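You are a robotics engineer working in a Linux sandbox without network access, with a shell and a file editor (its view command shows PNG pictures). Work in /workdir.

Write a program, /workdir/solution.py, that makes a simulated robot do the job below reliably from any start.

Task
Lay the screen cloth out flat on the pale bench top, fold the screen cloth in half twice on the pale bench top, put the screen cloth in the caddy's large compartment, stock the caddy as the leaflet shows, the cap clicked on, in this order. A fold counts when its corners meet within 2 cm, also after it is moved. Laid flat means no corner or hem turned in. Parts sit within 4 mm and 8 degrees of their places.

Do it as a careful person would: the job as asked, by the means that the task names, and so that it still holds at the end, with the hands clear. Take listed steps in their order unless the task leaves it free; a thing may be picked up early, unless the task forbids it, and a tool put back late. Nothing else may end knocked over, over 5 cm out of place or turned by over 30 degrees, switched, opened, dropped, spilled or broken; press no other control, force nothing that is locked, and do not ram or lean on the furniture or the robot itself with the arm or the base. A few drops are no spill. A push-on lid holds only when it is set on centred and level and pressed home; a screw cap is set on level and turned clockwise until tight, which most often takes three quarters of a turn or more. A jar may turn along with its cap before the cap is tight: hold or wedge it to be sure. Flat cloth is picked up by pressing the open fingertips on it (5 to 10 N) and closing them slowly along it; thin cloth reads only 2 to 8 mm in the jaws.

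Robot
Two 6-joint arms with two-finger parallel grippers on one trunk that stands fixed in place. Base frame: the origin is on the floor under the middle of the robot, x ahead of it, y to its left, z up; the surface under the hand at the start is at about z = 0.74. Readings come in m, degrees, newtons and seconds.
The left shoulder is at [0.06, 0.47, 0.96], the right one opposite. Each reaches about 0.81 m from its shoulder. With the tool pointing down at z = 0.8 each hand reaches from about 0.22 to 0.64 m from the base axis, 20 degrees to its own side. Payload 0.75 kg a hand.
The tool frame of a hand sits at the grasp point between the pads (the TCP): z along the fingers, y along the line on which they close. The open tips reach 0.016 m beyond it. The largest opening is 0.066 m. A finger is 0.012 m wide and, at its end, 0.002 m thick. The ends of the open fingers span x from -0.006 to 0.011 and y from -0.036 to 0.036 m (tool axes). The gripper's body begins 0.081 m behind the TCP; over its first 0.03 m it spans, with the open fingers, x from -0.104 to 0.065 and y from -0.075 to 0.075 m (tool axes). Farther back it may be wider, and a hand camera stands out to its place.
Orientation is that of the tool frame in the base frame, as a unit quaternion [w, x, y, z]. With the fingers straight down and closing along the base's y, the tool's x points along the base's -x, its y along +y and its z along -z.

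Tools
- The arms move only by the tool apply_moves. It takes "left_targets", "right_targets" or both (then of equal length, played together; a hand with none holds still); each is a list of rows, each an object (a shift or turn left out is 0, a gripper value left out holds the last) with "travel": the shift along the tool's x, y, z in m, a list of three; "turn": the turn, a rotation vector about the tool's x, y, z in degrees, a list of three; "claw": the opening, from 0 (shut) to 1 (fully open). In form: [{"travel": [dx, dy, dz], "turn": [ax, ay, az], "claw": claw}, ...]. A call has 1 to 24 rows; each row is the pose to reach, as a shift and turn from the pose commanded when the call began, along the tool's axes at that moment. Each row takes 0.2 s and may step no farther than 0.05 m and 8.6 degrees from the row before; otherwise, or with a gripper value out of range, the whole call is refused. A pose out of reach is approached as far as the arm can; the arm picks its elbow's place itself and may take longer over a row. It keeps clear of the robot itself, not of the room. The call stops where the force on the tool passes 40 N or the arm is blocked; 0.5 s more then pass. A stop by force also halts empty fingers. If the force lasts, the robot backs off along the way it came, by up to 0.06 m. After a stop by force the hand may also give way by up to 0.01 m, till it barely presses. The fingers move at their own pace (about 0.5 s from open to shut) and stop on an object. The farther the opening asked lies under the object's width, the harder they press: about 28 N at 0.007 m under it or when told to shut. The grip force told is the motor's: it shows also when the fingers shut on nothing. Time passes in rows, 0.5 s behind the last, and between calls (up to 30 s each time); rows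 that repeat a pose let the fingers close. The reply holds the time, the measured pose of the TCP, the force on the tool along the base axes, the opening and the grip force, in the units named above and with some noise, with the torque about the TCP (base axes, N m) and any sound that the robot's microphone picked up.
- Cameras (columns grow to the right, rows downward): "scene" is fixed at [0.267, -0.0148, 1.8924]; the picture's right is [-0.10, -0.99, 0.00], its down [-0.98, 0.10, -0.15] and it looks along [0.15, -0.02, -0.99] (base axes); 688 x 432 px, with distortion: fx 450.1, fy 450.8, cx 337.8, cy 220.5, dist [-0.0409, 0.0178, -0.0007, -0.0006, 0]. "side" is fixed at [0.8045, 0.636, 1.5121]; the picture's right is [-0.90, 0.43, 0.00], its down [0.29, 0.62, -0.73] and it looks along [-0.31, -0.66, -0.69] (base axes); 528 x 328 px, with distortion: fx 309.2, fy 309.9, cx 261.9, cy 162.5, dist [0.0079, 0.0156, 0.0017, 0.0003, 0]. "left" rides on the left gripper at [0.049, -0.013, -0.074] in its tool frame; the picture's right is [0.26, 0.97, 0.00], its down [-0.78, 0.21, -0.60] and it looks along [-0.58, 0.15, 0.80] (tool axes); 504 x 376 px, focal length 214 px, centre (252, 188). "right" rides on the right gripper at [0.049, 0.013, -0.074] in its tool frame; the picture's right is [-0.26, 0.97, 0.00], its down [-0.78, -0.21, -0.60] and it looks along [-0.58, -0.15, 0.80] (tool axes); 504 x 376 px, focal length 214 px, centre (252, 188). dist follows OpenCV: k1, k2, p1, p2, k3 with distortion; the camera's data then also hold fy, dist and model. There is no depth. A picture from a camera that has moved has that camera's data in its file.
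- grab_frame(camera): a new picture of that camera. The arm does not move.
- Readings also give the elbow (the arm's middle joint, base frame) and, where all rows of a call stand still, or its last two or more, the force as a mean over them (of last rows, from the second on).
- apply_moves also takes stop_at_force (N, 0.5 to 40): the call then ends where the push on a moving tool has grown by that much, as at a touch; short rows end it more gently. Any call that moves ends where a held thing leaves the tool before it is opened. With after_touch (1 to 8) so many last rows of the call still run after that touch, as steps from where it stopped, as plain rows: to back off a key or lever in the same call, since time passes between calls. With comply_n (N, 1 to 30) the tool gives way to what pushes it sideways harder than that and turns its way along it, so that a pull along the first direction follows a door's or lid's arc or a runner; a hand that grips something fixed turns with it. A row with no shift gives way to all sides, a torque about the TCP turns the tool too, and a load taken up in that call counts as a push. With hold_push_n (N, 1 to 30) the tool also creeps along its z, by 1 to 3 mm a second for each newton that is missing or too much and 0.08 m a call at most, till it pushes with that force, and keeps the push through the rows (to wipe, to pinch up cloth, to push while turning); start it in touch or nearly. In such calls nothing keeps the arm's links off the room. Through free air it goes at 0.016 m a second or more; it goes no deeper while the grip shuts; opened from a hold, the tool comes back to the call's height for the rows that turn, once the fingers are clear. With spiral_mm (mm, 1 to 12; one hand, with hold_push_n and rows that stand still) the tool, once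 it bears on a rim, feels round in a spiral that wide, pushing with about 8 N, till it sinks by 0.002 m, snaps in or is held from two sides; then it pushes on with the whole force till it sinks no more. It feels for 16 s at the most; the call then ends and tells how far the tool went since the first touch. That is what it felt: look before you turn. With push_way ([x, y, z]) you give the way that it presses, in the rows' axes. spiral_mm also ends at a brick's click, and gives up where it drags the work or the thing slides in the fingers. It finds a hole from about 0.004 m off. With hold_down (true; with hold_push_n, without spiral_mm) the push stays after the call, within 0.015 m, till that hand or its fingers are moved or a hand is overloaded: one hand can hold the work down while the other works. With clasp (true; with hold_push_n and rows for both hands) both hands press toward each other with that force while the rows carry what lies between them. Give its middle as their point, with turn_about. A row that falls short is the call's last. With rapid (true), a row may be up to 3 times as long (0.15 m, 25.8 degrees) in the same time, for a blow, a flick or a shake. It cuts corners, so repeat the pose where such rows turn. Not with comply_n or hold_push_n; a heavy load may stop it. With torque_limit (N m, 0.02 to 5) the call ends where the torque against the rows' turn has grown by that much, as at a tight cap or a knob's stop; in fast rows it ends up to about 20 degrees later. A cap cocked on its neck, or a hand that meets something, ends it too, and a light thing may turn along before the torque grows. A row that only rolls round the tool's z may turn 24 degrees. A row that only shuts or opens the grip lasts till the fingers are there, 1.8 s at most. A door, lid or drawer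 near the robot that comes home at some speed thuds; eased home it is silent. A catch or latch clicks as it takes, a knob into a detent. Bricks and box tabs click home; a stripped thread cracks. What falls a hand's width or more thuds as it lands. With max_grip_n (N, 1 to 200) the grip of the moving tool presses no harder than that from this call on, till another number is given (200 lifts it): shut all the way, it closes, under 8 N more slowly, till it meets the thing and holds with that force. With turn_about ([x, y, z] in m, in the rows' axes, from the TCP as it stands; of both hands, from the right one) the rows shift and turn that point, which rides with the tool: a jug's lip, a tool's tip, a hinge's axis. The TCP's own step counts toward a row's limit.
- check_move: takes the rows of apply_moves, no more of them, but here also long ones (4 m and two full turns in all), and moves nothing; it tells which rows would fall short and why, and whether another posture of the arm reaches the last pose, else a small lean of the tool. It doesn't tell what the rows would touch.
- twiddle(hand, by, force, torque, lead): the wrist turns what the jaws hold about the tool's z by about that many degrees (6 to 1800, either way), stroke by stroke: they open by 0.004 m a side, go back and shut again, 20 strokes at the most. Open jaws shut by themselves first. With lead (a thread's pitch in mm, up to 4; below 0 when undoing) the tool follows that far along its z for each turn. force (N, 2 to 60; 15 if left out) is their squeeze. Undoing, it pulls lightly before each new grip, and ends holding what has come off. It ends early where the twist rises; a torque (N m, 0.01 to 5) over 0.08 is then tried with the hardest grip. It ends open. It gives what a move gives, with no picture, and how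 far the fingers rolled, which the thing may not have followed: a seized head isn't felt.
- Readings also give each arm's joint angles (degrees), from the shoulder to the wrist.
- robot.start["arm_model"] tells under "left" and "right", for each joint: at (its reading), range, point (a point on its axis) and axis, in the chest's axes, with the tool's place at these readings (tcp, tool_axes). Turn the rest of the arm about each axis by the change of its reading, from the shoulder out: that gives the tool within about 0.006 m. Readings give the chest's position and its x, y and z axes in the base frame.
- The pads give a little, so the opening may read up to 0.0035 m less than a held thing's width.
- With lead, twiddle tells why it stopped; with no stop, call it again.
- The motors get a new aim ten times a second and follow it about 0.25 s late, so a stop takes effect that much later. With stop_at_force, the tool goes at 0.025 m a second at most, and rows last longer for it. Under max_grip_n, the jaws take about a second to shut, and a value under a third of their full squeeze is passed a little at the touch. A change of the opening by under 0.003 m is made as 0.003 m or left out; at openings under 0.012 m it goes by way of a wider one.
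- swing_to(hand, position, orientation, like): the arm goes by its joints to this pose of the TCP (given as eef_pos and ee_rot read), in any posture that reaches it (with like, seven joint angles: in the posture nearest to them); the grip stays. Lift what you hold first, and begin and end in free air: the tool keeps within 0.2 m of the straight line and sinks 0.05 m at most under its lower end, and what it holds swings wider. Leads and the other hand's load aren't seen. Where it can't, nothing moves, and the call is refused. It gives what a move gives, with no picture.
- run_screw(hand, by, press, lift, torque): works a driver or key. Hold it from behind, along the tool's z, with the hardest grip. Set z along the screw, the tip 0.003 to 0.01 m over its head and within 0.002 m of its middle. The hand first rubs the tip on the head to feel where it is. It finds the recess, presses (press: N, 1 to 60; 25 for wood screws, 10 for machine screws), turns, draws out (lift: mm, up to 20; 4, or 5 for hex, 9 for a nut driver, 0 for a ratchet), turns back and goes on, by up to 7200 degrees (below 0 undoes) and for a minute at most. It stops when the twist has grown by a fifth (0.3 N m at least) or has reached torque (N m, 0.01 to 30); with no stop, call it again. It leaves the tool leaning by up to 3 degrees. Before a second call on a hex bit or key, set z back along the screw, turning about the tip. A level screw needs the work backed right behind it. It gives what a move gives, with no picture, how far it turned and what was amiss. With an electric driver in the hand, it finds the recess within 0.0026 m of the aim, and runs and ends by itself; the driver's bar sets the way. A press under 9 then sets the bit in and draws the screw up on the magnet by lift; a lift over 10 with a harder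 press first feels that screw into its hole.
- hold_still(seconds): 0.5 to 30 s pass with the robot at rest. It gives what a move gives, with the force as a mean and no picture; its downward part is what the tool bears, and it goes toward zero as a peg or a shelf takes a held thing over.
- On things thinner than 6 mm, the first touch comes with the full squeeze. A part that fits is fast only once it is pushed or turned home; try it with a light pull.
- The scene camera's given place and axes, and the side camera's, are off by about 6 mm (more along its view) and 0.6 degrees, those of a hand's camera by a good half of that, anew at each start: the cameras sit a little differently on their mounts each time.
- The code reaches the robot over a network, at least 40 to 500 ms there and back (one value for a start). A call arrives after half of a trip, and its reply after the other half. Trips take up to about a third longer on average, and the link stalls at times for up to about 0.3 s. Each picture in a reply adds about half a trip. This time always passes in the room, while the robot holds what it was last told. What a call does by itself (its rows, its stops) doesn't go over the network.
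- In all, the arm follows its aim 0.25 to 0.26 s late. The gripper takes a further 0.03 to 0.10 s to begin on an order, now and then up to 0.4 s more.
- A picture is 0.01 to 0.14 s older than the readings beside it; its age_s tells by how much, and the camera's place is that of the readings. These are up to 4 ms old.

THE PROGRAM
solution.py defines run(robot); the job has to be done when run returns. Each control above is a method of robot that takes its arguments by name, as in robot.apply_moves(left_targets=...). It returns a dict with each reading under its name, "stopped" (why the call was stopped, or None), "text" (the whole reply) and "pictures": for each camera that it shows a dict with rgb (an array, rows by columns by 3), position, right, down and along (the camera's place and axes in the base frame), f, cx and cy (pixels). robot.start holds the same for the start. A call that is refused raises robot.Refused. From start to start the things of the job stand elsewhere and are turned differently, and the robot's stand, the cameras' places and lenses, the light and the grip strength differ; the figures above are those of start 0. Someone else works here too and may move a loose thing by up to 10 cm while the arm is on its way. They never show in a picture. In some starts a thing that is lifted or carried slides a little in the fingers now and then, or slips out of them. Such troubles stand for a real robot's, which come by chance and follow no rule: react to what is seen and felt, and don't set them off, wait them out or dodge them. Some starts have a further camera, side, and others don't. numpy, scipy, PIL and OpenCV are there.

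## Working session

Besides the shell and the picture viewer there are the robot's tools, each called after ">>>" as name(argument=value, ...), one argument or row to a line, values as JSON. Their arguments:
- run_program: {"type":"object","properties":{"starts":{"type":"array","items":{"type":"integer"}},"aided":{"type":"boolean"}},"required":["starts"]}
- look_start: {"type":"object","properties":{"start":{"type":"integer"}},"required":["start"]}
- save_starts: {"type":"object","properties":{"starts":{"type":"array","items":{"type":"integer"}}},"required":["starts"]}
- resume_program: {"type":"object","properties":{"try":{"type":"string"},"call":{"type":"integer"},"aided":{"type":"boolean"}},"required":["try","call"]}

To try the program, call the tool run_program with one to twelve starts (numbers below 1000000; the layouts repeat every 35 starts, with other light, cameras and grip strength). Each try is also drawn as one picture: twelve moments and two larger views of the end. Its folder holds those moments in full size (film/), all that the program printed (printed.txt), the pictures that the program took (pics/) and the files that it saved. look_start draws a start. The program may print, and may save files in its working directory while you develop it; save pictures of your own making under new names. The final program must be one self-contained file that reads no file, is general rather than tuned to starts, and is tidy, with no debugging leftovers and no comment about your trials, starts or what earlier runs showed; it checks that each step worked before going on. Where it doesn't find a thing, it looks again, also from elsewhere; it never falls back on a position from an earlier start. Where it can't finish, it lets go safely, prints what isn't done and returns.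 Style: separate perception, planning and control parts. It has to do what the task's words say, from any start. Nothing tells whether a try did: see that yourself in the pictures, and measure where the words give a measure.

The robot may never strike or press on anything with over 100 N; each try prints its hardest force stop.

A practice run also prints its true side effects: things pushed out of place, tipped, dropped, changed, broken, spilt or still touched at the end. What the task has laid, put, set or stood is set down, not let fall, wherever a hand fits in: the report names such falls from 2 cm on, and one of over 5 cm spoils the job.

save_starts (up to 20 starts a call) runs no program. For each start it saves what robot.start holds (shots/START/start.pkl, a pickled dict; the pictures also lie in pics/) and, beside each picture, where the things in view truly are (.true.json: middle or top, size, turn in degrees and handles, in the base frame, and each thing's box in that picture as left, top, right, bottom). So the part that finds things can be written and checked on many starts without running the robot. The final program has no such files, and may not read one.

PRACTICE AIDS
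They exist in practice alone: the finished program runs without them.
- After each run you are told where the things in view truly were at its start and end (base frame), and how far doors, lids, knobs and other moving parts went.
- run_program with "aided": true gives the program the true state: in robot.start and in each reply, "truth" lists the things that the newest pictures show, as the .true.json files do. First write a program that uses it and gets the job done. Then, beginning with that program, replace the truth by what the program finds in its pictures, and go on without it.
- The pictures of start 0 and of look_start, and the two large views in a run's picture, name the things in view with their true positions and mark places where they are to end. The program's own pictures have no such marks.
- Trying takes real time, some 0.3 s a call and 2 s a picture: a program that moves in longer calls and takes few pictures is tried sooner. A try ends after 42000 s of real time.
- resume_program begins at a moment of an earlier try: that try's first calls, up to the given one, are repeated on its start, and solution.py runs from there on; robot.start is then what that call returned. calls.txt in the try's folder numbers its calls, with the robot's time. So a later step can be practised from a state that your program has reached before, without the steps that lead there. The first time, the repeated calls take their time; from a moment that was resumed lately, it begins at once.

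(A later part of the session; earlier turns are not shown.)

View /workdir/view/a.png

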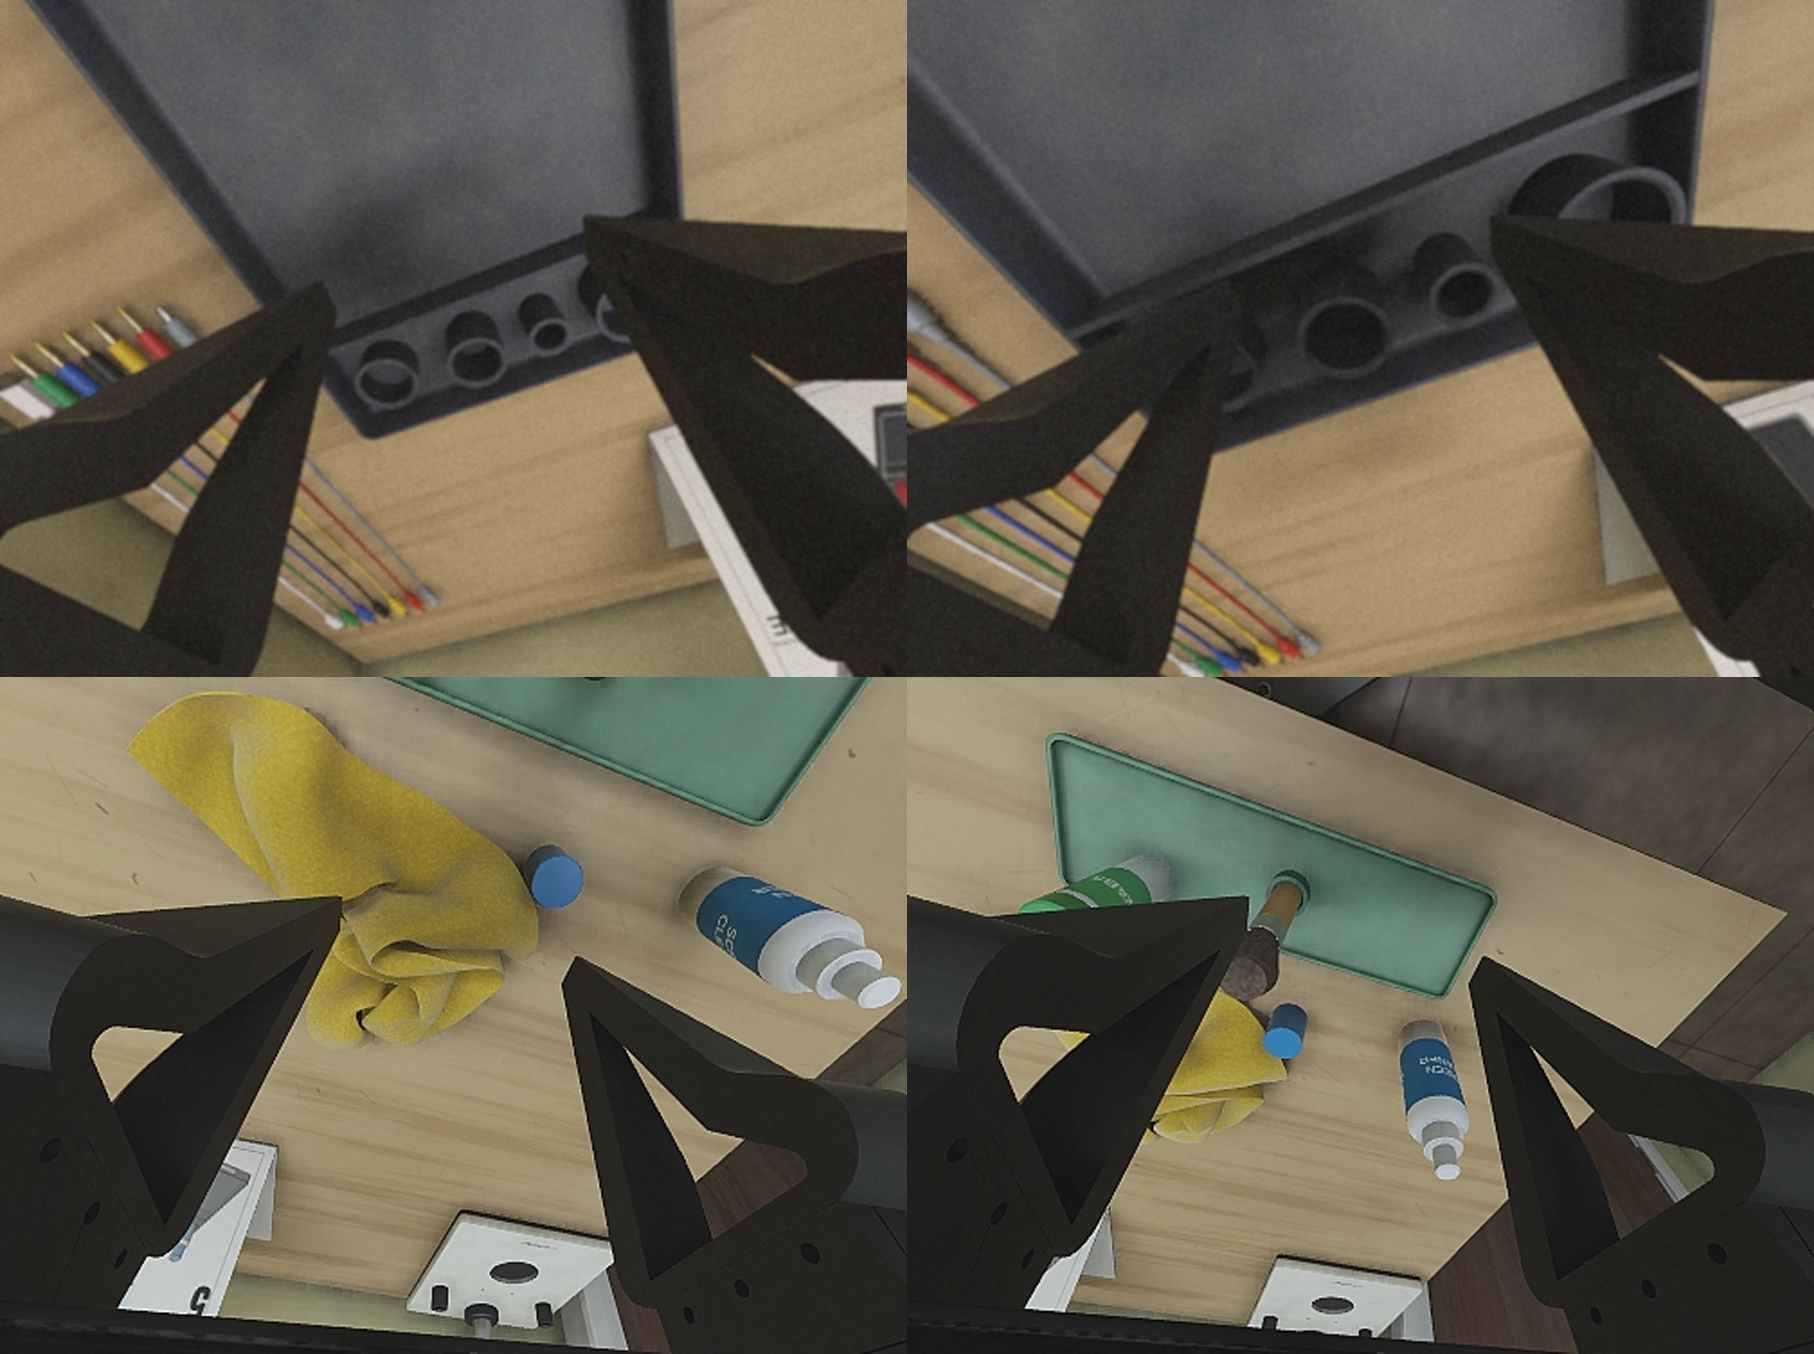

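```bash
cd /workdir/dev; cat >> util.py <<'EOF'
def proj(p,X):
    X=np.atleast_2d(np.asarray(X,float))
    R=np.array([p['right'],p['down'],p['along']]); c=(X-np.array(p['position']))@R.T
    x=c[:,0]/c[:,2]; y=c[:,1]/c[:,2]
    if 'dist' in p:
        k1,k2,p1,p2,k3=p['dist']; r2=x*x+y*y; k=1+k1*r2+k2*r2*r2+k3*r2**3
        x,y=x*k+2*p1*x*y+p2*(r2+2*x*x), y*k+p1*(r2+2*y*y)+2*p2*x*y
    uv=np.c_[p['f']*x+p['cx'],p.get('fy',p['f'])*y+p['cy']]
    uv[c[:,2]<0.02]=np.nan
    return uv
def drawpoly(im,p,P,s=1,col=(255,0,0),closed=True):
    P=np.asarray(P,float)
    n=len(P)
    for i in range(n if closed else n-1):
        Q=P[i]+np.linspace(0,1,30)[:,None]*(P[(i+1)%n]-P[i])
        uv=(proj(p,Q)+0.5)*s-0.5
        for a,b in zip(uv[:-1],uv[1:]):
            if np.isfinite(a).all() and np.isfinite(b).all() and abs(a).max()<5000 and abs(b).max()<5000:
                cv2.line(im,tuple((a*16).astype(int)),tuple((b*16).astype(int)),col,1,cv2.LINE_AA,4)
def rect(c,sx,sy,z,yaw=0):
    a=np.radians(yaw); R=np.array([[np.cos(a),-np.sin(a)],[np.sin(a),np.cos(a)]])
    return np.array([list(np.array(c[:2])+R@[i*sx/2,j*sy/2])+[z] for i,j in [(1,1),(1,-1),(-1,-1),(-1,1)]])
EOF
python3 -c "
from util import *
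log=pickle.load(open('../runs/003_start0/log.pkl','rb'))
ims=[]
for tag,r in log[1:]:
    for c,p in r.get('pictures',{}).items():
        print(tag,c,{k:v for k,v in p.items() if k!='rgb'}); 
        if tag=='grab': print([(t['name'],t.get('box')) for t in r['truth']])
        if c=='scene': continue
        im=cv2.resize(p['rgb'],None,fx=1.3,fy=1.3)
        drawpoly(im,p,rect([0.5,-0.435],0.28,0.212,0.776),1.3)
        drawpoly(im,p,rect([0.645,-0.14],0.79,1.24,0.74),1.3)
        drawpoly(im,p,rect([0.33,0.18],0.08,0.25,0.752),1.3)
        ims.append(im)
sheet(ims[-4:],2,'a')
" | cut -c1-420
```

```text
grab right {'position': array([ 0.4666, -0.4246,  0.9487]), 'right': array([ 0.254 ,  0.9672, -0.0088]), 'down': array([ 0.79  , -0.2022,  0.5789]), 'along': array([ 0.5581, -0.154 , -0.8154]), 'f': 213.7, 'cx': 252.0, 'cy': 188.0, 'age_s': 0.08}
[('screen cloth', None), ('pale bench top', None), ("caddy's large compartment", None), ('screen cleaner', None), ('dusting brush', None), ('swab tube', None), ('air bulb', None), ('pump cap', None), ('cleaning caddy', None), ('grey barrel plug', None), ('red banana plug', None), ('yellow banana plug', None), ('black banana plug', None), ('supplies tray', None), ('blue banana plug', None), ('grey test lead', None)]
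grab right {'position': array([ 0.5263, -0.4231,  0.8875]), 'right': array([ 0.2504,  0.9681, -0.0076]), 'down': array([ 0.7888, -0.1994,  0.5815]), 'along': array([ 0.5614, -0.1516, -0.8136]), 'f': 213.7, 'cx': 252.0, 'cy': 188.0, 'age_s': 0.111}
[('screen cloth', None), ('pale bench top', None), ("caddy's large compartment", None), ('screen cleaner', None), ('dusting brush', None), ('swab tube', None), ('air bulb', None), ('pump cap', None), ('cleaning caddy', None), ('grey barrel plug', None), ('red banana plug', None), ('yellow banana plug', None), ('grey test lead', None), ('black banana plug', None), ('red test lead', None), ('blue banana plug', None)]
grab left {'position': array([0.3883, 0.14  , 0.9679]), 'right': array([-0.252 ,  0.9676,  0.0177]), 'down': array([0.7866, 0.1942, 0.5862]), 'along': array([ 0.5637,  0.1617, -0.81  ]), 'f': 213.7, 'cx': 252.0, 'cy': 188.0, 'age_s': 0.081}
[('screen cloth', None), ('pale bench top', None), ("caddy's large compartment", None), ('screen cleaner', None), ('dusting brush', None), ('swab tube', None), ('air bulb', None), ('pump cap', None), ('cleaning caddy', None), ('supplies tray', None), ('grey barrel plug', None), ('red banana plug', None), ('yellow banana plug', None), ('grey test lead', None), ('black banana plug', None), ('red test lead', None)]
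grab left {'position': array([0.2525, 0.2083, 0.9673]), 'right': array([-0.2532,  0.9672,  0.0204]), 'down': array([0.7858, 0.1933, 0.5876]), 'along': array([ 0.5643,  0.1648, -0.8089]), 'f': 213.7, 'cx': 252.0, 'cy': 188.0, 'age_s': 0.092}
[('screen cloth', None), ('pale bench top', None), ("caddy's large compartment", None), ('screen cleaner', None), ('dusting brush', None), ('swab tube', None), ('air bulb', None), ('pump cap', None), ('cleaning caddy', None), ('supplies tray', None), ('grey barrel plug', None), ('red banana plug', None), ('yellow banana plug', None), ('grey test lead', None), ('black banana plug', None), ('red test lead', None)]
grab scene {'position': array([ 0.267 , -0.0148,  1.8924]), 'right': array([-0.1037, -0.9946,  0.    ]), 'down': array([-0.9837,  0.1026, -0.1478]), 'along': array([ 0.147 , -0.0153, -0.989 ]), 'f': 450.1, 'cx': 337.8, 'cy': 220.5, 'fy': 450.8, 'dist': array([-0.0409,  0.0178, -0.0007, -0.0006,  0.    ]), 'model': 'radial', 'age_s': 0.081}
[('screen cloth', None), ('pale bench top', None), ("caddy's large compartment", None), ('screen cleaner', None), ('dusting brush', None), ('swab tube', None), ('air bulb', None), ('pump cap', None), ('cleaning caddy', None), ('supplies tray', None), ('grey barrel plug', None), ('grey test lead', None), ('black banana plug', None), ('red test lead', None), ('blue banana plug', None), ('yellow test lead', None)]
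```

View /workdir/view/a.png

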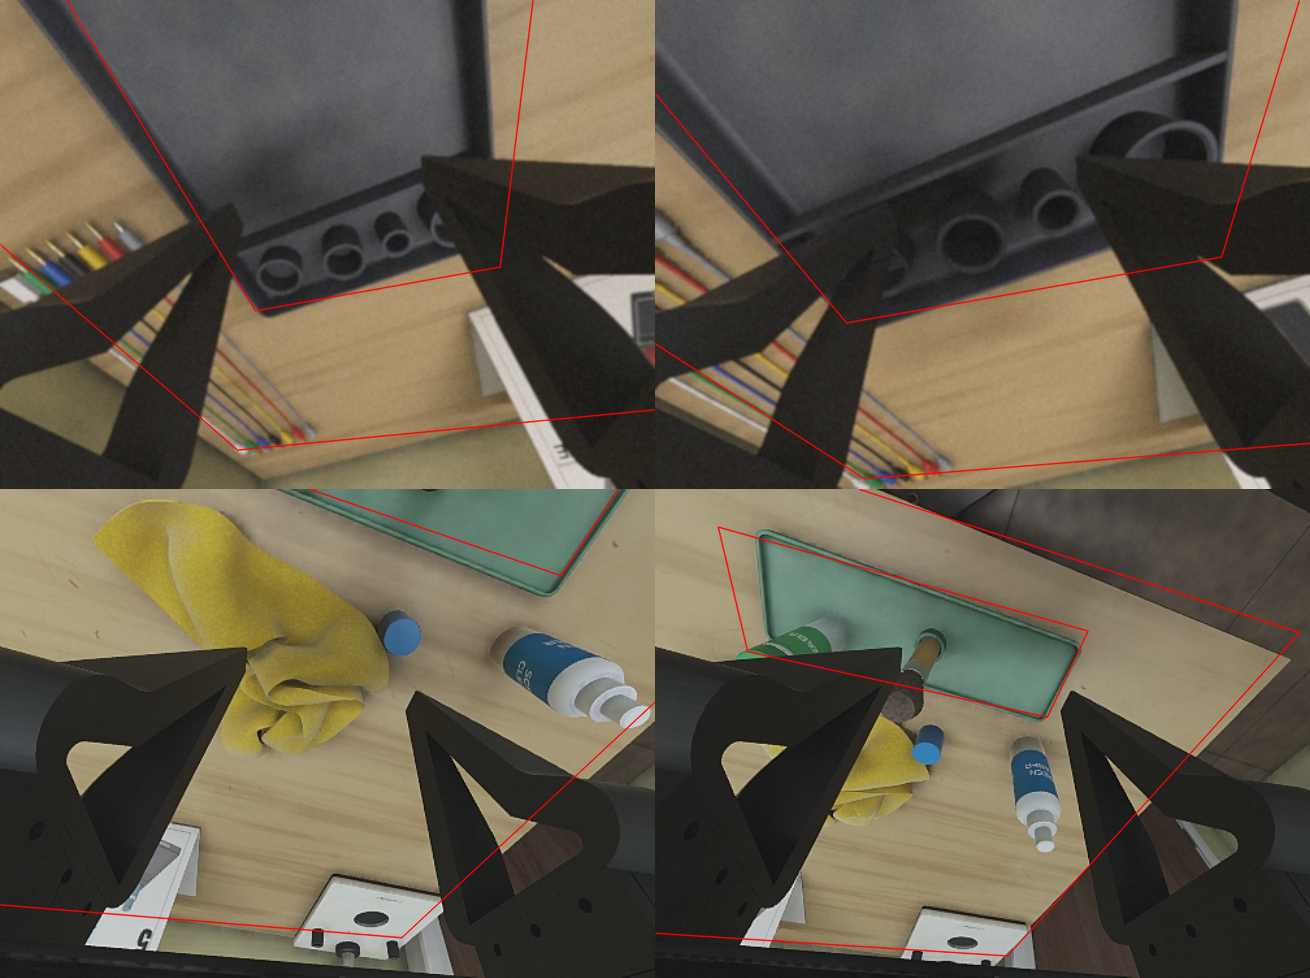

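```bash
cd /workdir; cat > dev/kin.py <<'EOF'
import numpy as np, pickle, time
from scipy.spatial.transform import Rotation as Rot

def q2R(q): return Rot.from_quat([q[1],q[2],q[3],q[0]]).as_matrix()
def R2q(R):
    q=Rot.from_matrix(R).as_quat(); return [float(q[3]),float(q[0]),float(q[1]),float(q[2])]
DOWN=np.diag([-1.,1,-1])
def Rx(a): return Rot.from_euler('x',a,degrees=True).as_matrix()
def Ry(a): return Rot.from_euler('y',a,degrees=True).as_matrix()
def Rz(a): return Rot.from_euler('z',a,degrees=True).as_matrix()
def ori(yaw=0,tilt=0):
    "yaw: heading of the hand (deg), tilt: fingers lean forward"
    return Rz(yaw)@Ry(-tilt)@DOWN
SH={'left':np.array([0.06,0.47,0.96]),'right':np.array([0.06,-0.47,0.96])}
SG={'left':-1,'right':1}
T0=np.array([[0,0,1.],[0,1,0],[-1,0,0]])   # tool axes with the arm level ahead
def fk(h,q):
    "q: 6 angles"
    s=SG[h]
    R=Rz(s*q[0])@Ry(q[1]); p=SH[h]+R@[0.06,0,0.3]
    R=R@Ry(q[2]-90); p=p+R@[0.3,0,0]
    R=R@Rx(s*q[3])@Ry(q[4])@Rx(s*q[5]); p=p+R@[0.1997,0,0]
    return p,R@T0
def ik(h,p,R):
    s=SG[h]
    w=np.asarray(p)-0.1997*R[:,2]-SH[h]
    a=np.degrees(np.arctan2(w[1],w[0])); r=np.hypot(w[0],w[1]); d=np.hypot(r,w[2])
    L1=np.hypot(0.06,0.3); L2=0.3
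    if d>=L1+L2: return None
    el=np.degrees(np.arctan2(w[2],r))
    A=np.degrees(np.arccos((L1*L1+d*d-L2*L2)/(2*L1*d))); B=np.degrees(np.arccos((L1*L1+L2*L2-d*d)/(2*L1*L2)))
    q2=np.degrees(np.arctan2(0.3,0.06))-(el+A); q3=180-B+np.degrees(np.arctan2(0.06,0.3))
    M=(Rz(a)@Ry(q2+q3-90)).T@R@T0.T
    e=Rot.from_matrix(M).as_euler('XYX',degrees=True)
    return np.array([s*a,q2,q3,s*e[0],e[1],s*e[2]])
def j6(r,h):
    q=r[h+'_joint angles']; return np.array([q[0],q[1],q[3],q[4],q[5],q[6]])
EOF
cd dev; python3 -c "
from kin import *
log=pickle.load(open('../runs/003_start0/log.pkl','rb'))
np.set_printoptions(precision=4,suppress=True,linewidth=200)
for tag,r in log:
    if 't' not in r: continue
    for h in ['left','right']:
        p,R=fk(h,j6(r,h)); R0=q2R(r[h+'_ee_rot'])
        print(h,p-r[h+'_eef_pos'],Rot.from_matrix(R@R0.T).as_rotvec(degrees=True),ik(h,r[h+'_eef_pos'],R0)-j6(r,h))
"
cd ..; cat dev/kin.py > solution.py; cat >> solution.py <<'EOF'
def run(robot):
    import os,sys
    print(os.getcwd(), os.path.exists('/workdir/dev/kin.py'), os.cpu_count())
    log=[]
    rng=np.random.default_rng(1)
    log.append(('start',None,robot.start))
    park={'left':([0.25,0.60,1.05],ori(20)),'right':([0.25,-0.60,1.05],ori(-20))}
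    for h in park:
        robot.swing_to(hand=h,position=park[h][0],orientation=R2q(park[h][1]))
    for k in range(3): log.append(('scene',None,robot.grab_frame(camera='scene')))
    for h in ['left','right']:
        n=0
        robot.apply_moves(**{h+'_targets':[{'claw':1}]})
        while n<22:
            if h=='left': p=np.array([rng.uniform(.25,.5),rng.uniform(-.12,.42),rng.uniform(.93,1.02)])
            else: p=np.array([rng.uniform(.25,.52),rng.uniform(-.55,.15),rng.uniform(.93,1.02)])
            az=np.degrees(np.arctan2(p[1]-SH[h][1],p[0]-SH[h][0]))
            tilt=rng.choice([0,0,-15,15,30]); roll=rng.uniform(-70,70)
            R=ori(az,tilt)@Rz(roll)
            q=ik(h,p,R)
            if q is None or q[1]>62 or q[2]<25 or q[4]>115: continue
            try: r=robot.swing_to(hand=h,position=p.tolist(),orientation=R2q(R))
            except robot.Refused as e:
                print('refused',e); continue
            r=robot.hold_still(seconds=0.5)
            g=robot.grab_frame(camera=h)
            log.append((h,(p,R,r),g)); n+=1
        robot.swing_to(hand=h,position=park[h][0],orientation=R2q(park[h][1]))
    pickle.dump(log,open('log.pkl','wb'))
EOF
```

```text
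left [ 0.0008 -0.0006  0.0005] [-0.1322 -0.0722  0.0398] [ 0.0224 -0.0669  0.1892 -0.0871  0.0025  0.0046]
right [ 0.0002  0.0001 -0.0002] [-0.0151  0.1184 -0.0445] [ 0.0483 -0.1115  0.1558 -0.0882 -0.1247  0.0055]
left [ 0.0008 -0.0006  0.0005] [-0.1322 -0.0722  0.0398] [ 0.0224 -0.0669  0.1892 -0.0871  0.0025  0.0046]
right [0.0004 0.0001 0.    ] [-0.0709  0.026   0.0274] [ 0.0135 -0.1156  0.1629  0.0369 -0.114   0.0331]
left [ 0.0008 -0.0006  0.0005] [-0.1322 -0.0722  0.0398] [ 0.0224 -0.0669  0.1892 -0.0871  0.0025  0.0046]
right [ 0.0003 -0.0001  0.0001] [0.0363 0.1292 0.0408] [ 0.034  -0.116   0.2108 -0.0483 -0.2209  0.0959]
left [ 0.0008 -0.0006  0.0005] [-0.1322 -0.0722  0.0398] [ 0.0224 -0.0669  0.1892 -0.0871  0.0025  0.0046]
right [ 0.0004 -0.0003  0.0001] [ 0.0646 -0.0543 -0.1028] [ 0.0563 -0.0299  0.0711 -0.0675  0.0174 -0.0178]
left [ 0.0001 -0.0004 -0.0003] [-0.0399  0.0263  0.0735] [-0.0054 -0.0708  0.0677 -0.0514  0.0087 -0.0633]
right [ 0.0001 -0.0004 -0.0003] [ 0.0578  0.0454 -0.1028] [ 0.0666 -0.0638  0.0502 -0.0673 -0.0279 -0.0075]
left [ 0.0004 -0.0004 -0.0002] [ 0.0155 -0.0106  0.029 ] [-0.0064 -0.1144  0.1209  0.0205 -0.0102 -0.0462]
right [ 0.0001 -0.0004 -0.0003] [-0.0568  0.0452 -0.1016] [ 0.0226 -0.069   0.0599  0.0569 -0.04   -0.1032]
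left [ 0.0003 -0.0002  0.    ] [ 0.0155 -0.0106  0.029 ] [-0.0057 -0.0607  0.0845  0.0205 -0.0275 -0.0455]
right [ 0.0001 -0.0004 -0.0003] [-0.0568  0.0452 -0.1016] [ 0.0226 -0.069   0.0599  0.0569 -0.04   -0.1032]
```

>>> run_program(
  starts=[0,3,12],
)

```text
start 0: the program ran to its end; ended at 187 s after 141 calls; force stops 0; side effects: none; picture: runs/004_start0/film.png
truly, at the start (base frame, m): screen cloth middle [0.488, 0.124, 0.759], its own corners [[0.597, 0.109, 0.745], [0.553, 0.144, 0.741], [0.482, 0.215, 0.745], [0.432, -0.009, 0.767]], 31% lying open; pale bench top top [0.645, -0.14, 0.74], turned 90.0 degrees; caddy's large compartment top [0.464, -0.435, 0.744], turned -90.0 degrees; screen cleaner middle [0.41, 0.305, 0.799], turned 159.0 degrees; dusting brush middle [0.33, 0.185, 0.8], turned -90.0 degrees; swab tube middle [0.348, 0.106, 0.789], turned -46.0 degrees; air bulb middle [0.304, -0.095, 0.801], turned -39.0 degrees; pump cap middle [0.425, 0.205, 0.755], turned 130.0 degrees; supplies tray middle [0.33, 0.18, 0.749], turned -90.0 degrees
truly, at the end (base frame, m): screen cloth middle [0.488, 0.124, 0.759], its own corners [[0.597, 0.109, 0.745], [0.553, 0.144, 0.741], [0.482, 0.215, 0.745], [0.432, -0.009, 0.767]], 31% lying open; pale bench top top [0.645, -0.14, 0.74], turned 90.0 degrees; caddy's large compartment top [0.464, -0.435, 0.744], turned -90.0 degrees; screen cleaner middle [0.41, 0.305, 0.799], turned 159.0 degrees; dusting brush middle [0.33, 0.185, 0.8], turned -90.0 degrees; swab tube middle [0.348, 0.106, 0.789], turned -46.0 degrees; air bulb middle [0.304, -0.095, 0.801], turned -39.0 degrees; pump cap middle [0.425, 0.205, 0.755], turned 130.0 degrees; grey barrel plug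 middle [0.53, -0.608, 0.745], turned 90.0 degrees; red banana plug middle [0.527, -0.628, 0.745], turned 90.0 degrees; yellow banana plug middle [0.527, -0.648, 0.745], turned 90.0 degrees; black banana plug middle [0.527, -0.668, 0.745], turned 90.0 degrees; blue banana plug middle [0.527, -0.688, 0.745], turned 90.0 degrees; green banana plug middle [0.527, -0.708, 0.745], turned 90.0 degrees; cleaning caddy middle [0.5, -0.435, 0.758], turned -90.0 degrees; white wide plug middle [0.53, -0.728, 0.744], turned 90.0 degrees
/workdir/runs/004_start0 True 2

start 3: the program ran to its end; ended at 137 s after 141 calls; force stops 0; side effects: none; picture: runs/004_start3/film.png
truly, at the start (base frame, m): screen cloth middle [0.51, 0.218, 0.76], its own corners [[0.61, 0.237, 0.745], [0.56, 0.239, 0.741], [0.438, 0.306, 0.741], [0.532, 0.154, 0.764]], 25% lying open; pale bench top top [0.645, -0.09, 0.74], turned 90.0 degrees; caddy's large compartment top [0.464, -0.385, 0.744], turned -90.0 degrees; screen cleaner middle [0.33, 0.328, 0.803], turned -90.0 degrees; dusting brush middle [0.33, 0.235, 0.8], turned -90.0 degrees; swab tube middle [0.456, 0.14, 0.785], turned -113.0 degrees; air bulb middle [0.297, 0.411, 0.801], turned -24.0 degrees; pump cap middle [0.492, 0.33, 0.755], turned 81.0 degrees; supplies tray middle [0.33, 0.23, 0.749], turned -90.0 degrees
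truly, at the end (base frame, m): screen cloth middle [0.51, 0.218, 0.76], its own corners [[0.61, 0.237, 0.745], [0.56, 0.239, 0.741], [0.438, 0.306, 0.741], [0.532, 0.154, 0.764]], 25% lying open; pale bench top top [0.645, -0.09, 0.74], turned 90.0 degrees; caddy's large compartment top [0.464, -0.385, 0.744], turned -90.0 degrees; screen cleaner middle [0.33, 0.328, 0.803], turned -90.0 degrees; dusting brush middle [0.33, 0.235, 0.8], turned -90.0 degrees; swab tube middle [0.456, 0.14, 0.785], turned -113.0 degrees; air bulb middle [0.297, 0.411, 0.801], turned -24.0 degrees; pump cap middle [0.492, 0.33, 0.755], turned 81.0 degrees; yellow banana plug middle [0.527, -0.598, 0.745], turned 90.0 degrees; black banana plug middle [0.527, -0.618, 0.745], turned 90.0 degrees; red banana plug middle [0.527, -0.578, 0.745], turned 90.0 degrees; grey barrel plug middle [0.53, -0.558, 0.745], turned 90.0 degrees; blue banana plug middle [0.527, -0.638, 0.745], turned 90.0 degrees; green banana plug middle [0.527, -0.658, 0.745], turned 90.0 degrees; white wide plug middle [0.53, -0.678, 0.744], turned 90.0 degrees; cleaning caddy middle [0.5, -0.385, 0.758], turned -90.0 degrees
/workdir/runs/004_start3 True 2

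start 12: the program ran to its end; ended at 134 s after 141 calls; force stops 0; side effects: none; picture: runs/004_start12/film.png
truly, at the start (base frame, m): screen cloth middle [0.503, 0.07, 0.759], its own corners [[0.599, 0.104, 0.755], [0.54, 0.095, 0.741], [0.407, 0.105, 0.743], [0.541, -0.035, 0.742]], 24% lying open; pale bench top top [0.645, -0.14, 0.74], turned 90.0 degrees; caddy's large compartment top [0.464, -0.435, 0.744], turned -90.0 degrees; screen cleaner middle [0.412, 0.32, 0.799], turned 67.0 degrees; dusting brush middle [0.33, 0.185, 0.8], turned -90.0 degrees; swab tube middle [0.43, 0.211, 0.785], turned -136.0 degrees; air bulb middle [0.306, -0.098, 0.801], turned 3.0 degrees; pump cap middle [0.275, 0.187, 0.755], turned 57.0 degrees; supplies tray middle [0.33, 0.18, 0.749], turned -90.0 degrees; cleaning caddy middle [0.5, -0.435, 0.758], turned -90.0 degrees
truly, at the end (base frame, m): screen cloth middle [0.503, 0.07, 0.759], its own corners [[0.599, 0.104, 0.755], [0.54, 0.095, 0.741], [0.407, 0.105, 0.743], [0.541, -0.035, 0.742]], 24% lying open; pale bench top top [0.645, -0.14, 0.74], turned 90.0 degrees; caddy's large compartment top [0.464, -0.435, 0.744], turned -90.0 degrees; screen cleaner middle [0.412, 0.32, 0.799], turned 67.0 degrees; dusting brush middle [0.33, 0.185, 0.8], turned -90.0 degrees; swab tube middle [0.43, 0.211, 0.785], turned -136.0 degrees; air bulb middle [0.306, -0.098, 0.801], turned 3.0 degrees; pump cap middle [0.275, 0.187, 0.755], turned 57.0 degrees; grey barrel plug middle [0.53, -0.608, 0.745], turned 90.0 degrees; red banana plug middle [0.527, -0.628, 0.745], turned 90.0 degrees; yellow banana plug middle [0.527, -0.648, 0.745], turned 90.0 degrees; black banana plug middle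 [0.527, -0.668, 0.745], turned 90.0 degrees; blue banana plug middle [0.527, -0.688, 0.745], turned 90.0 degrees; green banana plug middle [0.527, -0.708, 0.745], turned 90.0 degrees; cleaning caddy middle [0.5, -0.435, 0.758], turned -90.0 degrees; white wide plug middle [0.53, -0.728, 0.744], turned 90.0 degrees
/workdir/runs/004_start12 True 2
```

```bash
ls /workdir/runs
```

```text
003_start0
004_start0
004_start12
004_start3
```

```bash
cd /workdir/dev; python3 -c "
from kin import *
np.set_printoptions(precision=2,suppress=True,linewidth=200)
log=pickle.load(open('../runs/004_start0/log.pkl','rb'))
prev=None
for h,c,g in log:
    if c is None: continue
    p,R,r=c; qc=ik(h,p,R); qm=ik(h,r[h+'_eef_pos'],q2R(r[h+'_ee_rot']))
    if prev is not None and h=='right': print(h,qc,'dir',np.sign(qc-prev).astype(int),'err',qm-qc,(r[h+'_eef_pos']-p)*1000,r[h+'_mean force'])
    prev=qc
from util import *
ims=[g['pictures'][h]['rgb'] for h,c,g in log if c is not None]
sheet(ims[0:6]+ims[22:28],4,'a')
"
```

```text
right [51.77 27.56 67.7   0.   84.75 47.56] dir [ 1  1 -1  0  1  1] err [ 0.1   0.17  1.21 -0.06 -0.08 -0.03] [-3.35 -3.19 -7.73] [-4.26, -5.61, -1.34]
right [ 24.44  24.54  74.03  -0.    96.43 -18.52] dir [-1 -1  1 -1  1 -1] err [-0.07  1.84  0.07 -0.15 -0.33  0.24] [  1.25  -0.61 -14.26] [5.97, 2.3, -0.74]
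right [ 15.83 -21.15 131.88   0.    69.27 -26.17] dir [-1 -1  1  1 -1 -1] err [-0.13  0.94 -0.15  0.02  0.24 -0.22] [-0.03 -0.47 -3.04] [4.35, 1.54, 1.0]
right [40.54 12.77 87.56  0.   49.67  0.05] dir [ 1  1 -1  1 -1  1] err [ 0.11  0.42  0.77 -0.29  0.5   0.06] [-3.4  -2.59 -9.89] [-4.42, -3.78, -1.17]
right [ 51.17  -9.21 123.56   0.    50.65 -51.42] dir [ 1 -1  1  1  1 -1] err [ 0.    1.04  0.03 -0.18 -0.07  0.59] [ 0.29 -0.41 -6.15] [3.52, 4.07, -0.83]
right [55.18 25.2  79.55 -0.   45.25  3.59] dir [ 1  1 -1 -1 -1  1] err [-0.04  0.42  0.89  0.04  0.12 -0.12] [ -2.24  -3.76 -10.35] [-4.35, -5.64, -0.63]
right [  0.97   2.84 100.21  -0.    61.95 -15.05] dir [-1 -1  1 -1  1 -1] err [-0.01  1.38  0.27 -0.01 -0.42 -0.2 ] [  0.91  -0.12 -11.32] [6.54, -0.1, 0.23]
right [ 7.8  17.69 74.01  0.   88.29 36.16] dir [ 1  1 -1  1  1  1] err [-0.06  0.26  0.94  0.02 -0.22 -0.05] [-2.35 -0.74 -6.94] [-6.69, -0.78, -2.7]
right [52.12 22.82 76.62  0.   80.55  0.53] dir [ 1  1  1 -1 -1 -1] err [ 0.09  0.57  0.06 -0.    0.4   0.13] [-1.54 -0.86 -4.89] [0.19, 0.07, 1.61]
right [ 53.77  -5.15 104.17  -0.    80.98 -30.03] dir [ 1 -1  1 -1  1 -1] err [-0.15  1.11  0.19 -0.01 -0.24 -0.02] [ 1.38  0.3  -7.34] [3.17, 4.07, 0.49]
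right [ 30.4   31.8   66.18   0.    97.02 -67.64] dir [-1  1 -1  1  1 -1] err [-0.21  0.25  0.99 -0.05 -0.36 -0.02] [-1.62 -3.05 -6.54] [-6.82, -3.91, -1.53]
right [66.29 54.71 27.21  0.   68.08 48.87] dir [ 1  1 -1  1 -1  1] err [ 0.1   0.59  0.57 -0.04  0.67 -0.27] [ -2.35  -2.82 -11.99] [-4.55, -10.28, -0.99]
right [ 49.74  -7.02 116.88   0.    70.14  -3.21] dir [-1 -1  1 -1  1 -1] err [ 0.21  0.91  0.15  0.   -0.18  0.18] [-0.95  0.63 -5.57] [3.36, 4.31, -0.05]
right [ 18.65 -21.08 126.79   0.    74.29  40.83] dir [-1 -1  1 -1  1  1] err [ 0.07  0.77  0.04 -0.18 -0.18  0.09] [ 0.74 -0.05 -3.38] [3.99, 1.43, 0.92]
right [ 14.3  -17.27 122.87   0.    89.4  -47.8 ] dir [-1  1 -1  0  1 -1] err [ 0.21 -0.15  0.93 -0.11 -0.35  0.5 ] [-3.35 -0.46 -3.62] [-3.43, -0.84, -1.7]
right [  3.59  29.62  64.64  -0.   100.74 -49.84] dir [-1  1 -1 -1  1 -1] err [ 0.07  0.3   0.95 -0.29 -0.26  0.2 ] [-2.65 -0.65 -6.63] [-8.41, -0.82, -2.03]
right [ 16.47  11.28  98.34   0.    70.39 -45.52] dir [ 1 -1  1  1 -1  1] err [-0.27  1.58  0.04  0.04  0.05 -0.3 ] [ -0.49  -2.02 -11.17] [6.51, 1.79, 0.01]
right [50.75  6.44 99.24  0.   74.32 64.02] dir [ 1 -1  1  1  1  1] err [-0.21  1.55  0.03 -0.01 -0.08 -0.5 ] [  1.31  -0.68 -10.49] [3.42, 3.6, -0.68]
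right [  0.78 -51.67 152.77   0.    48.9  -56.9 ] dir [-1 -1  1  0 -1 -1] err [-0.15  0.32  0.13  0.1   0.26 -0.26] [-1.31 -0.27 -2.42] [2.67, 0.73, 1.37]
right [ 16.2   -4.09 117.01   0.    52.08 -56.32] dir [ 1  1 -1 -1  1  1] err [-0.18 -0.04  1.2   0.27 -0.39 -0.18] [-4.87 -1.85 -6.19] [-4.4, -1.38, -1.29]
right [ 43.91  41.6   40.77   0.    97.62 -65.23] dir [ 1  1 -1  0  1 -1] err [ 0.    0.4   0.92  0.13 -0.14  0.03] [-1.76 -1.07 -8.59] [-8.0, -7.64, -3.17]
right [ 52.56  31.09  66.99   0.    81.92 -67.22] dir [ 1 -1  1  0 -1 -1] err [ 0.07  1.97  0.15 -0.03 -0.05  0.18] [ -1.26  -0.74 -18.07] [6.01, 8.2, 0.39]
```

View /workdir/view/a.png

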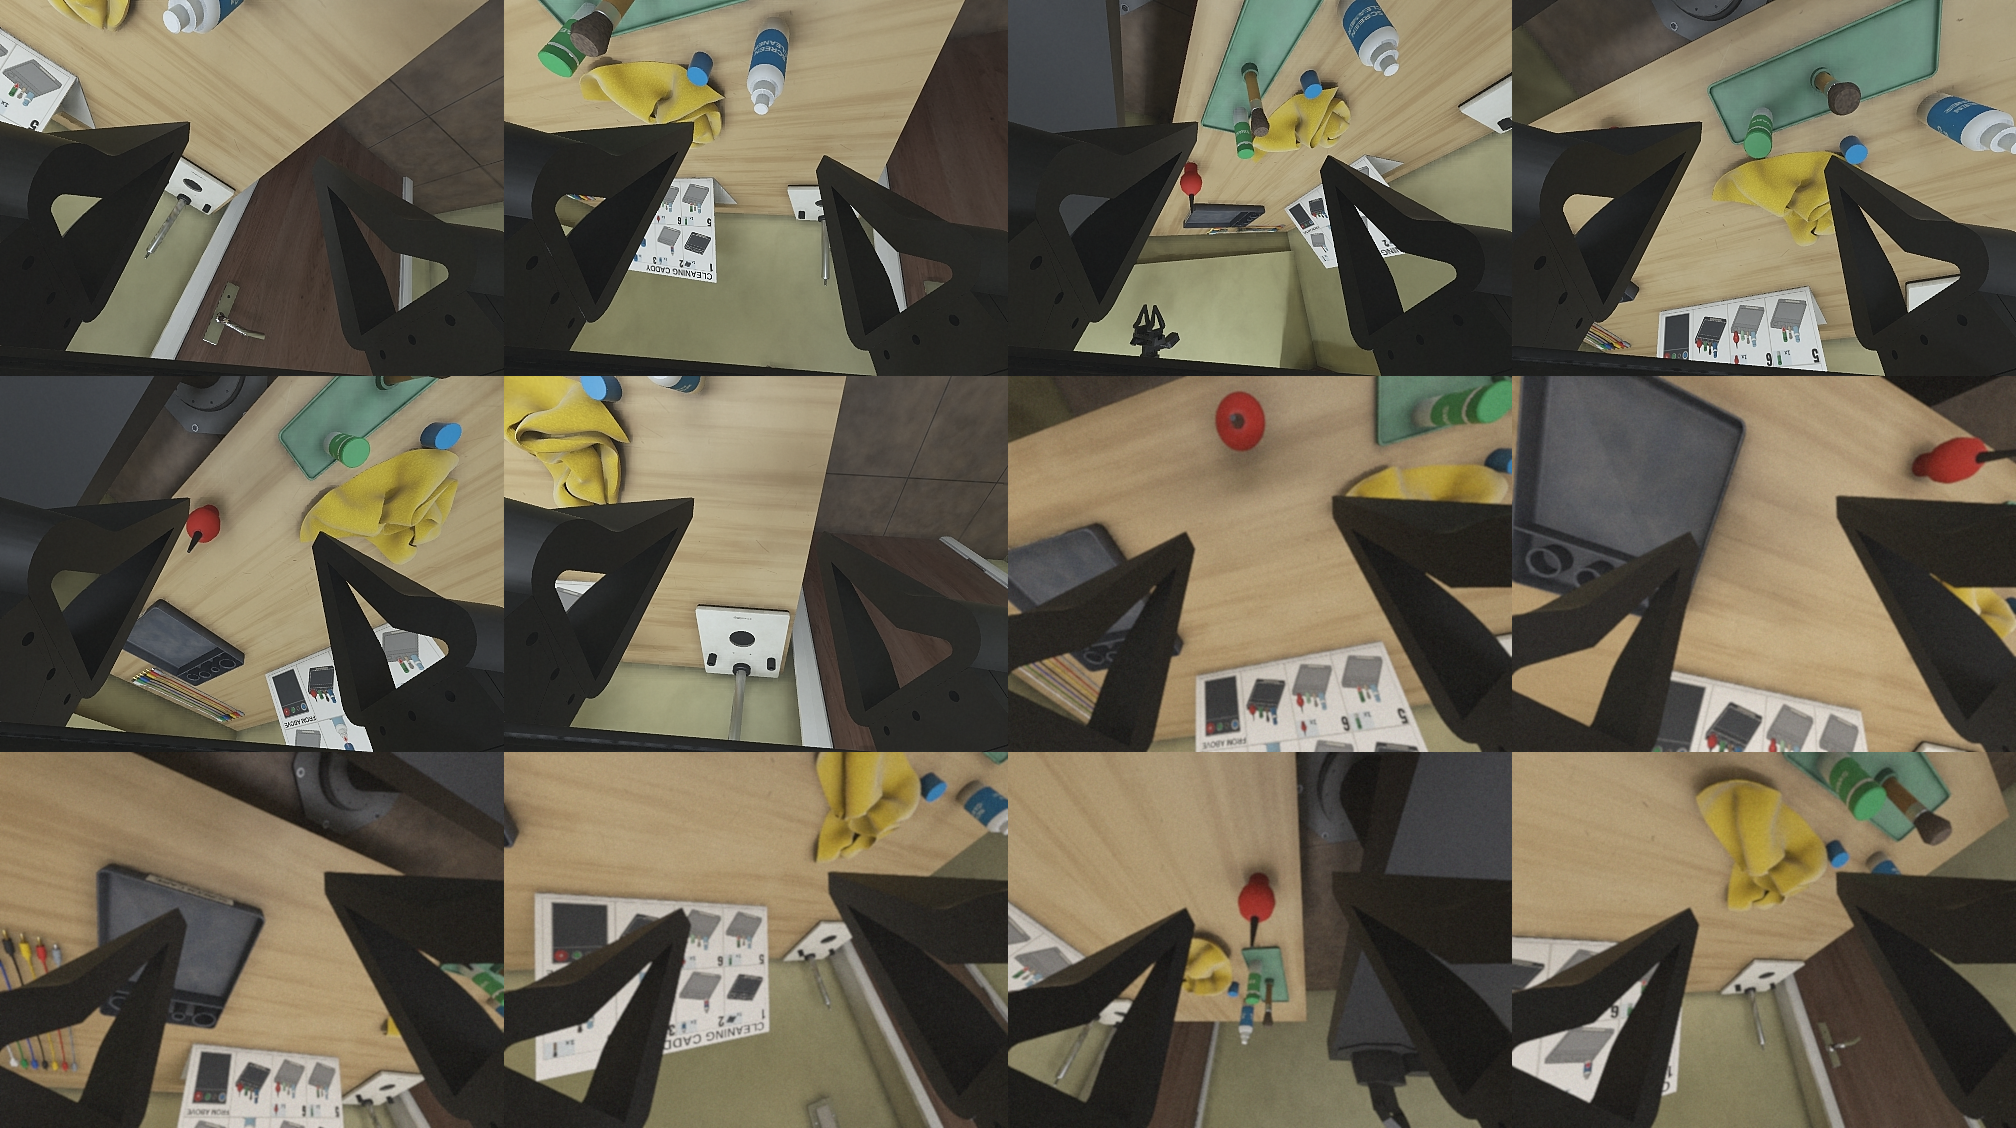

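```bash
cd /workdir/dev; cat >> util.py <<'EOF'
def ortho(p,x0=0.2,x1=0.8,y0=-0.6,y1=0.5,res=0.0015,z=0.74,img=None):
    xs=np.arange(x1,x0,-res); ys=np.arange(y1,y0,-res)
    X,Y=np.meshgrid(xs,ys,indexing='ij')
    uv=proj(p,np.c_[X.ravel(),Y.ravel(),np.full(X.size,z)]).reshape(*X.shape,2)
    uv=np.nan_to_num(uv,nan=-100).astype(np.float32)
    return cv2.remap(p['rgb'] if img is None else img,uv[...,0],uv[...,1],cv2.INTER_CUBIC)
EOF
python3 -c "
from kin import *
from util import *
ims=[]
for s in [0,12]:
    log=pickle.load(open(f'../runs/004_start{s}/log.pkl','rb'))
    P=[g['pictures'][h] for h,c,g in log if h!='start']
    for k in [0,3+4,3+23]:
        o=ortho(P[k],x0=0.22,x1=0.72,y0=-0.4,y1=0.45,res=0.0013)
        g=np.log(o.astype(np.float32).sum(2)+10)
        b=cv2.GaussianBlur(g,(0,0),1.2)-cv2.GaussianBlur(g,(0,0),8)
        ims.append(np.clip(128+b*2500,0,255).astype(np.uint8))
sheet(ims,3,'a')
"
```

```text
(no output)
```

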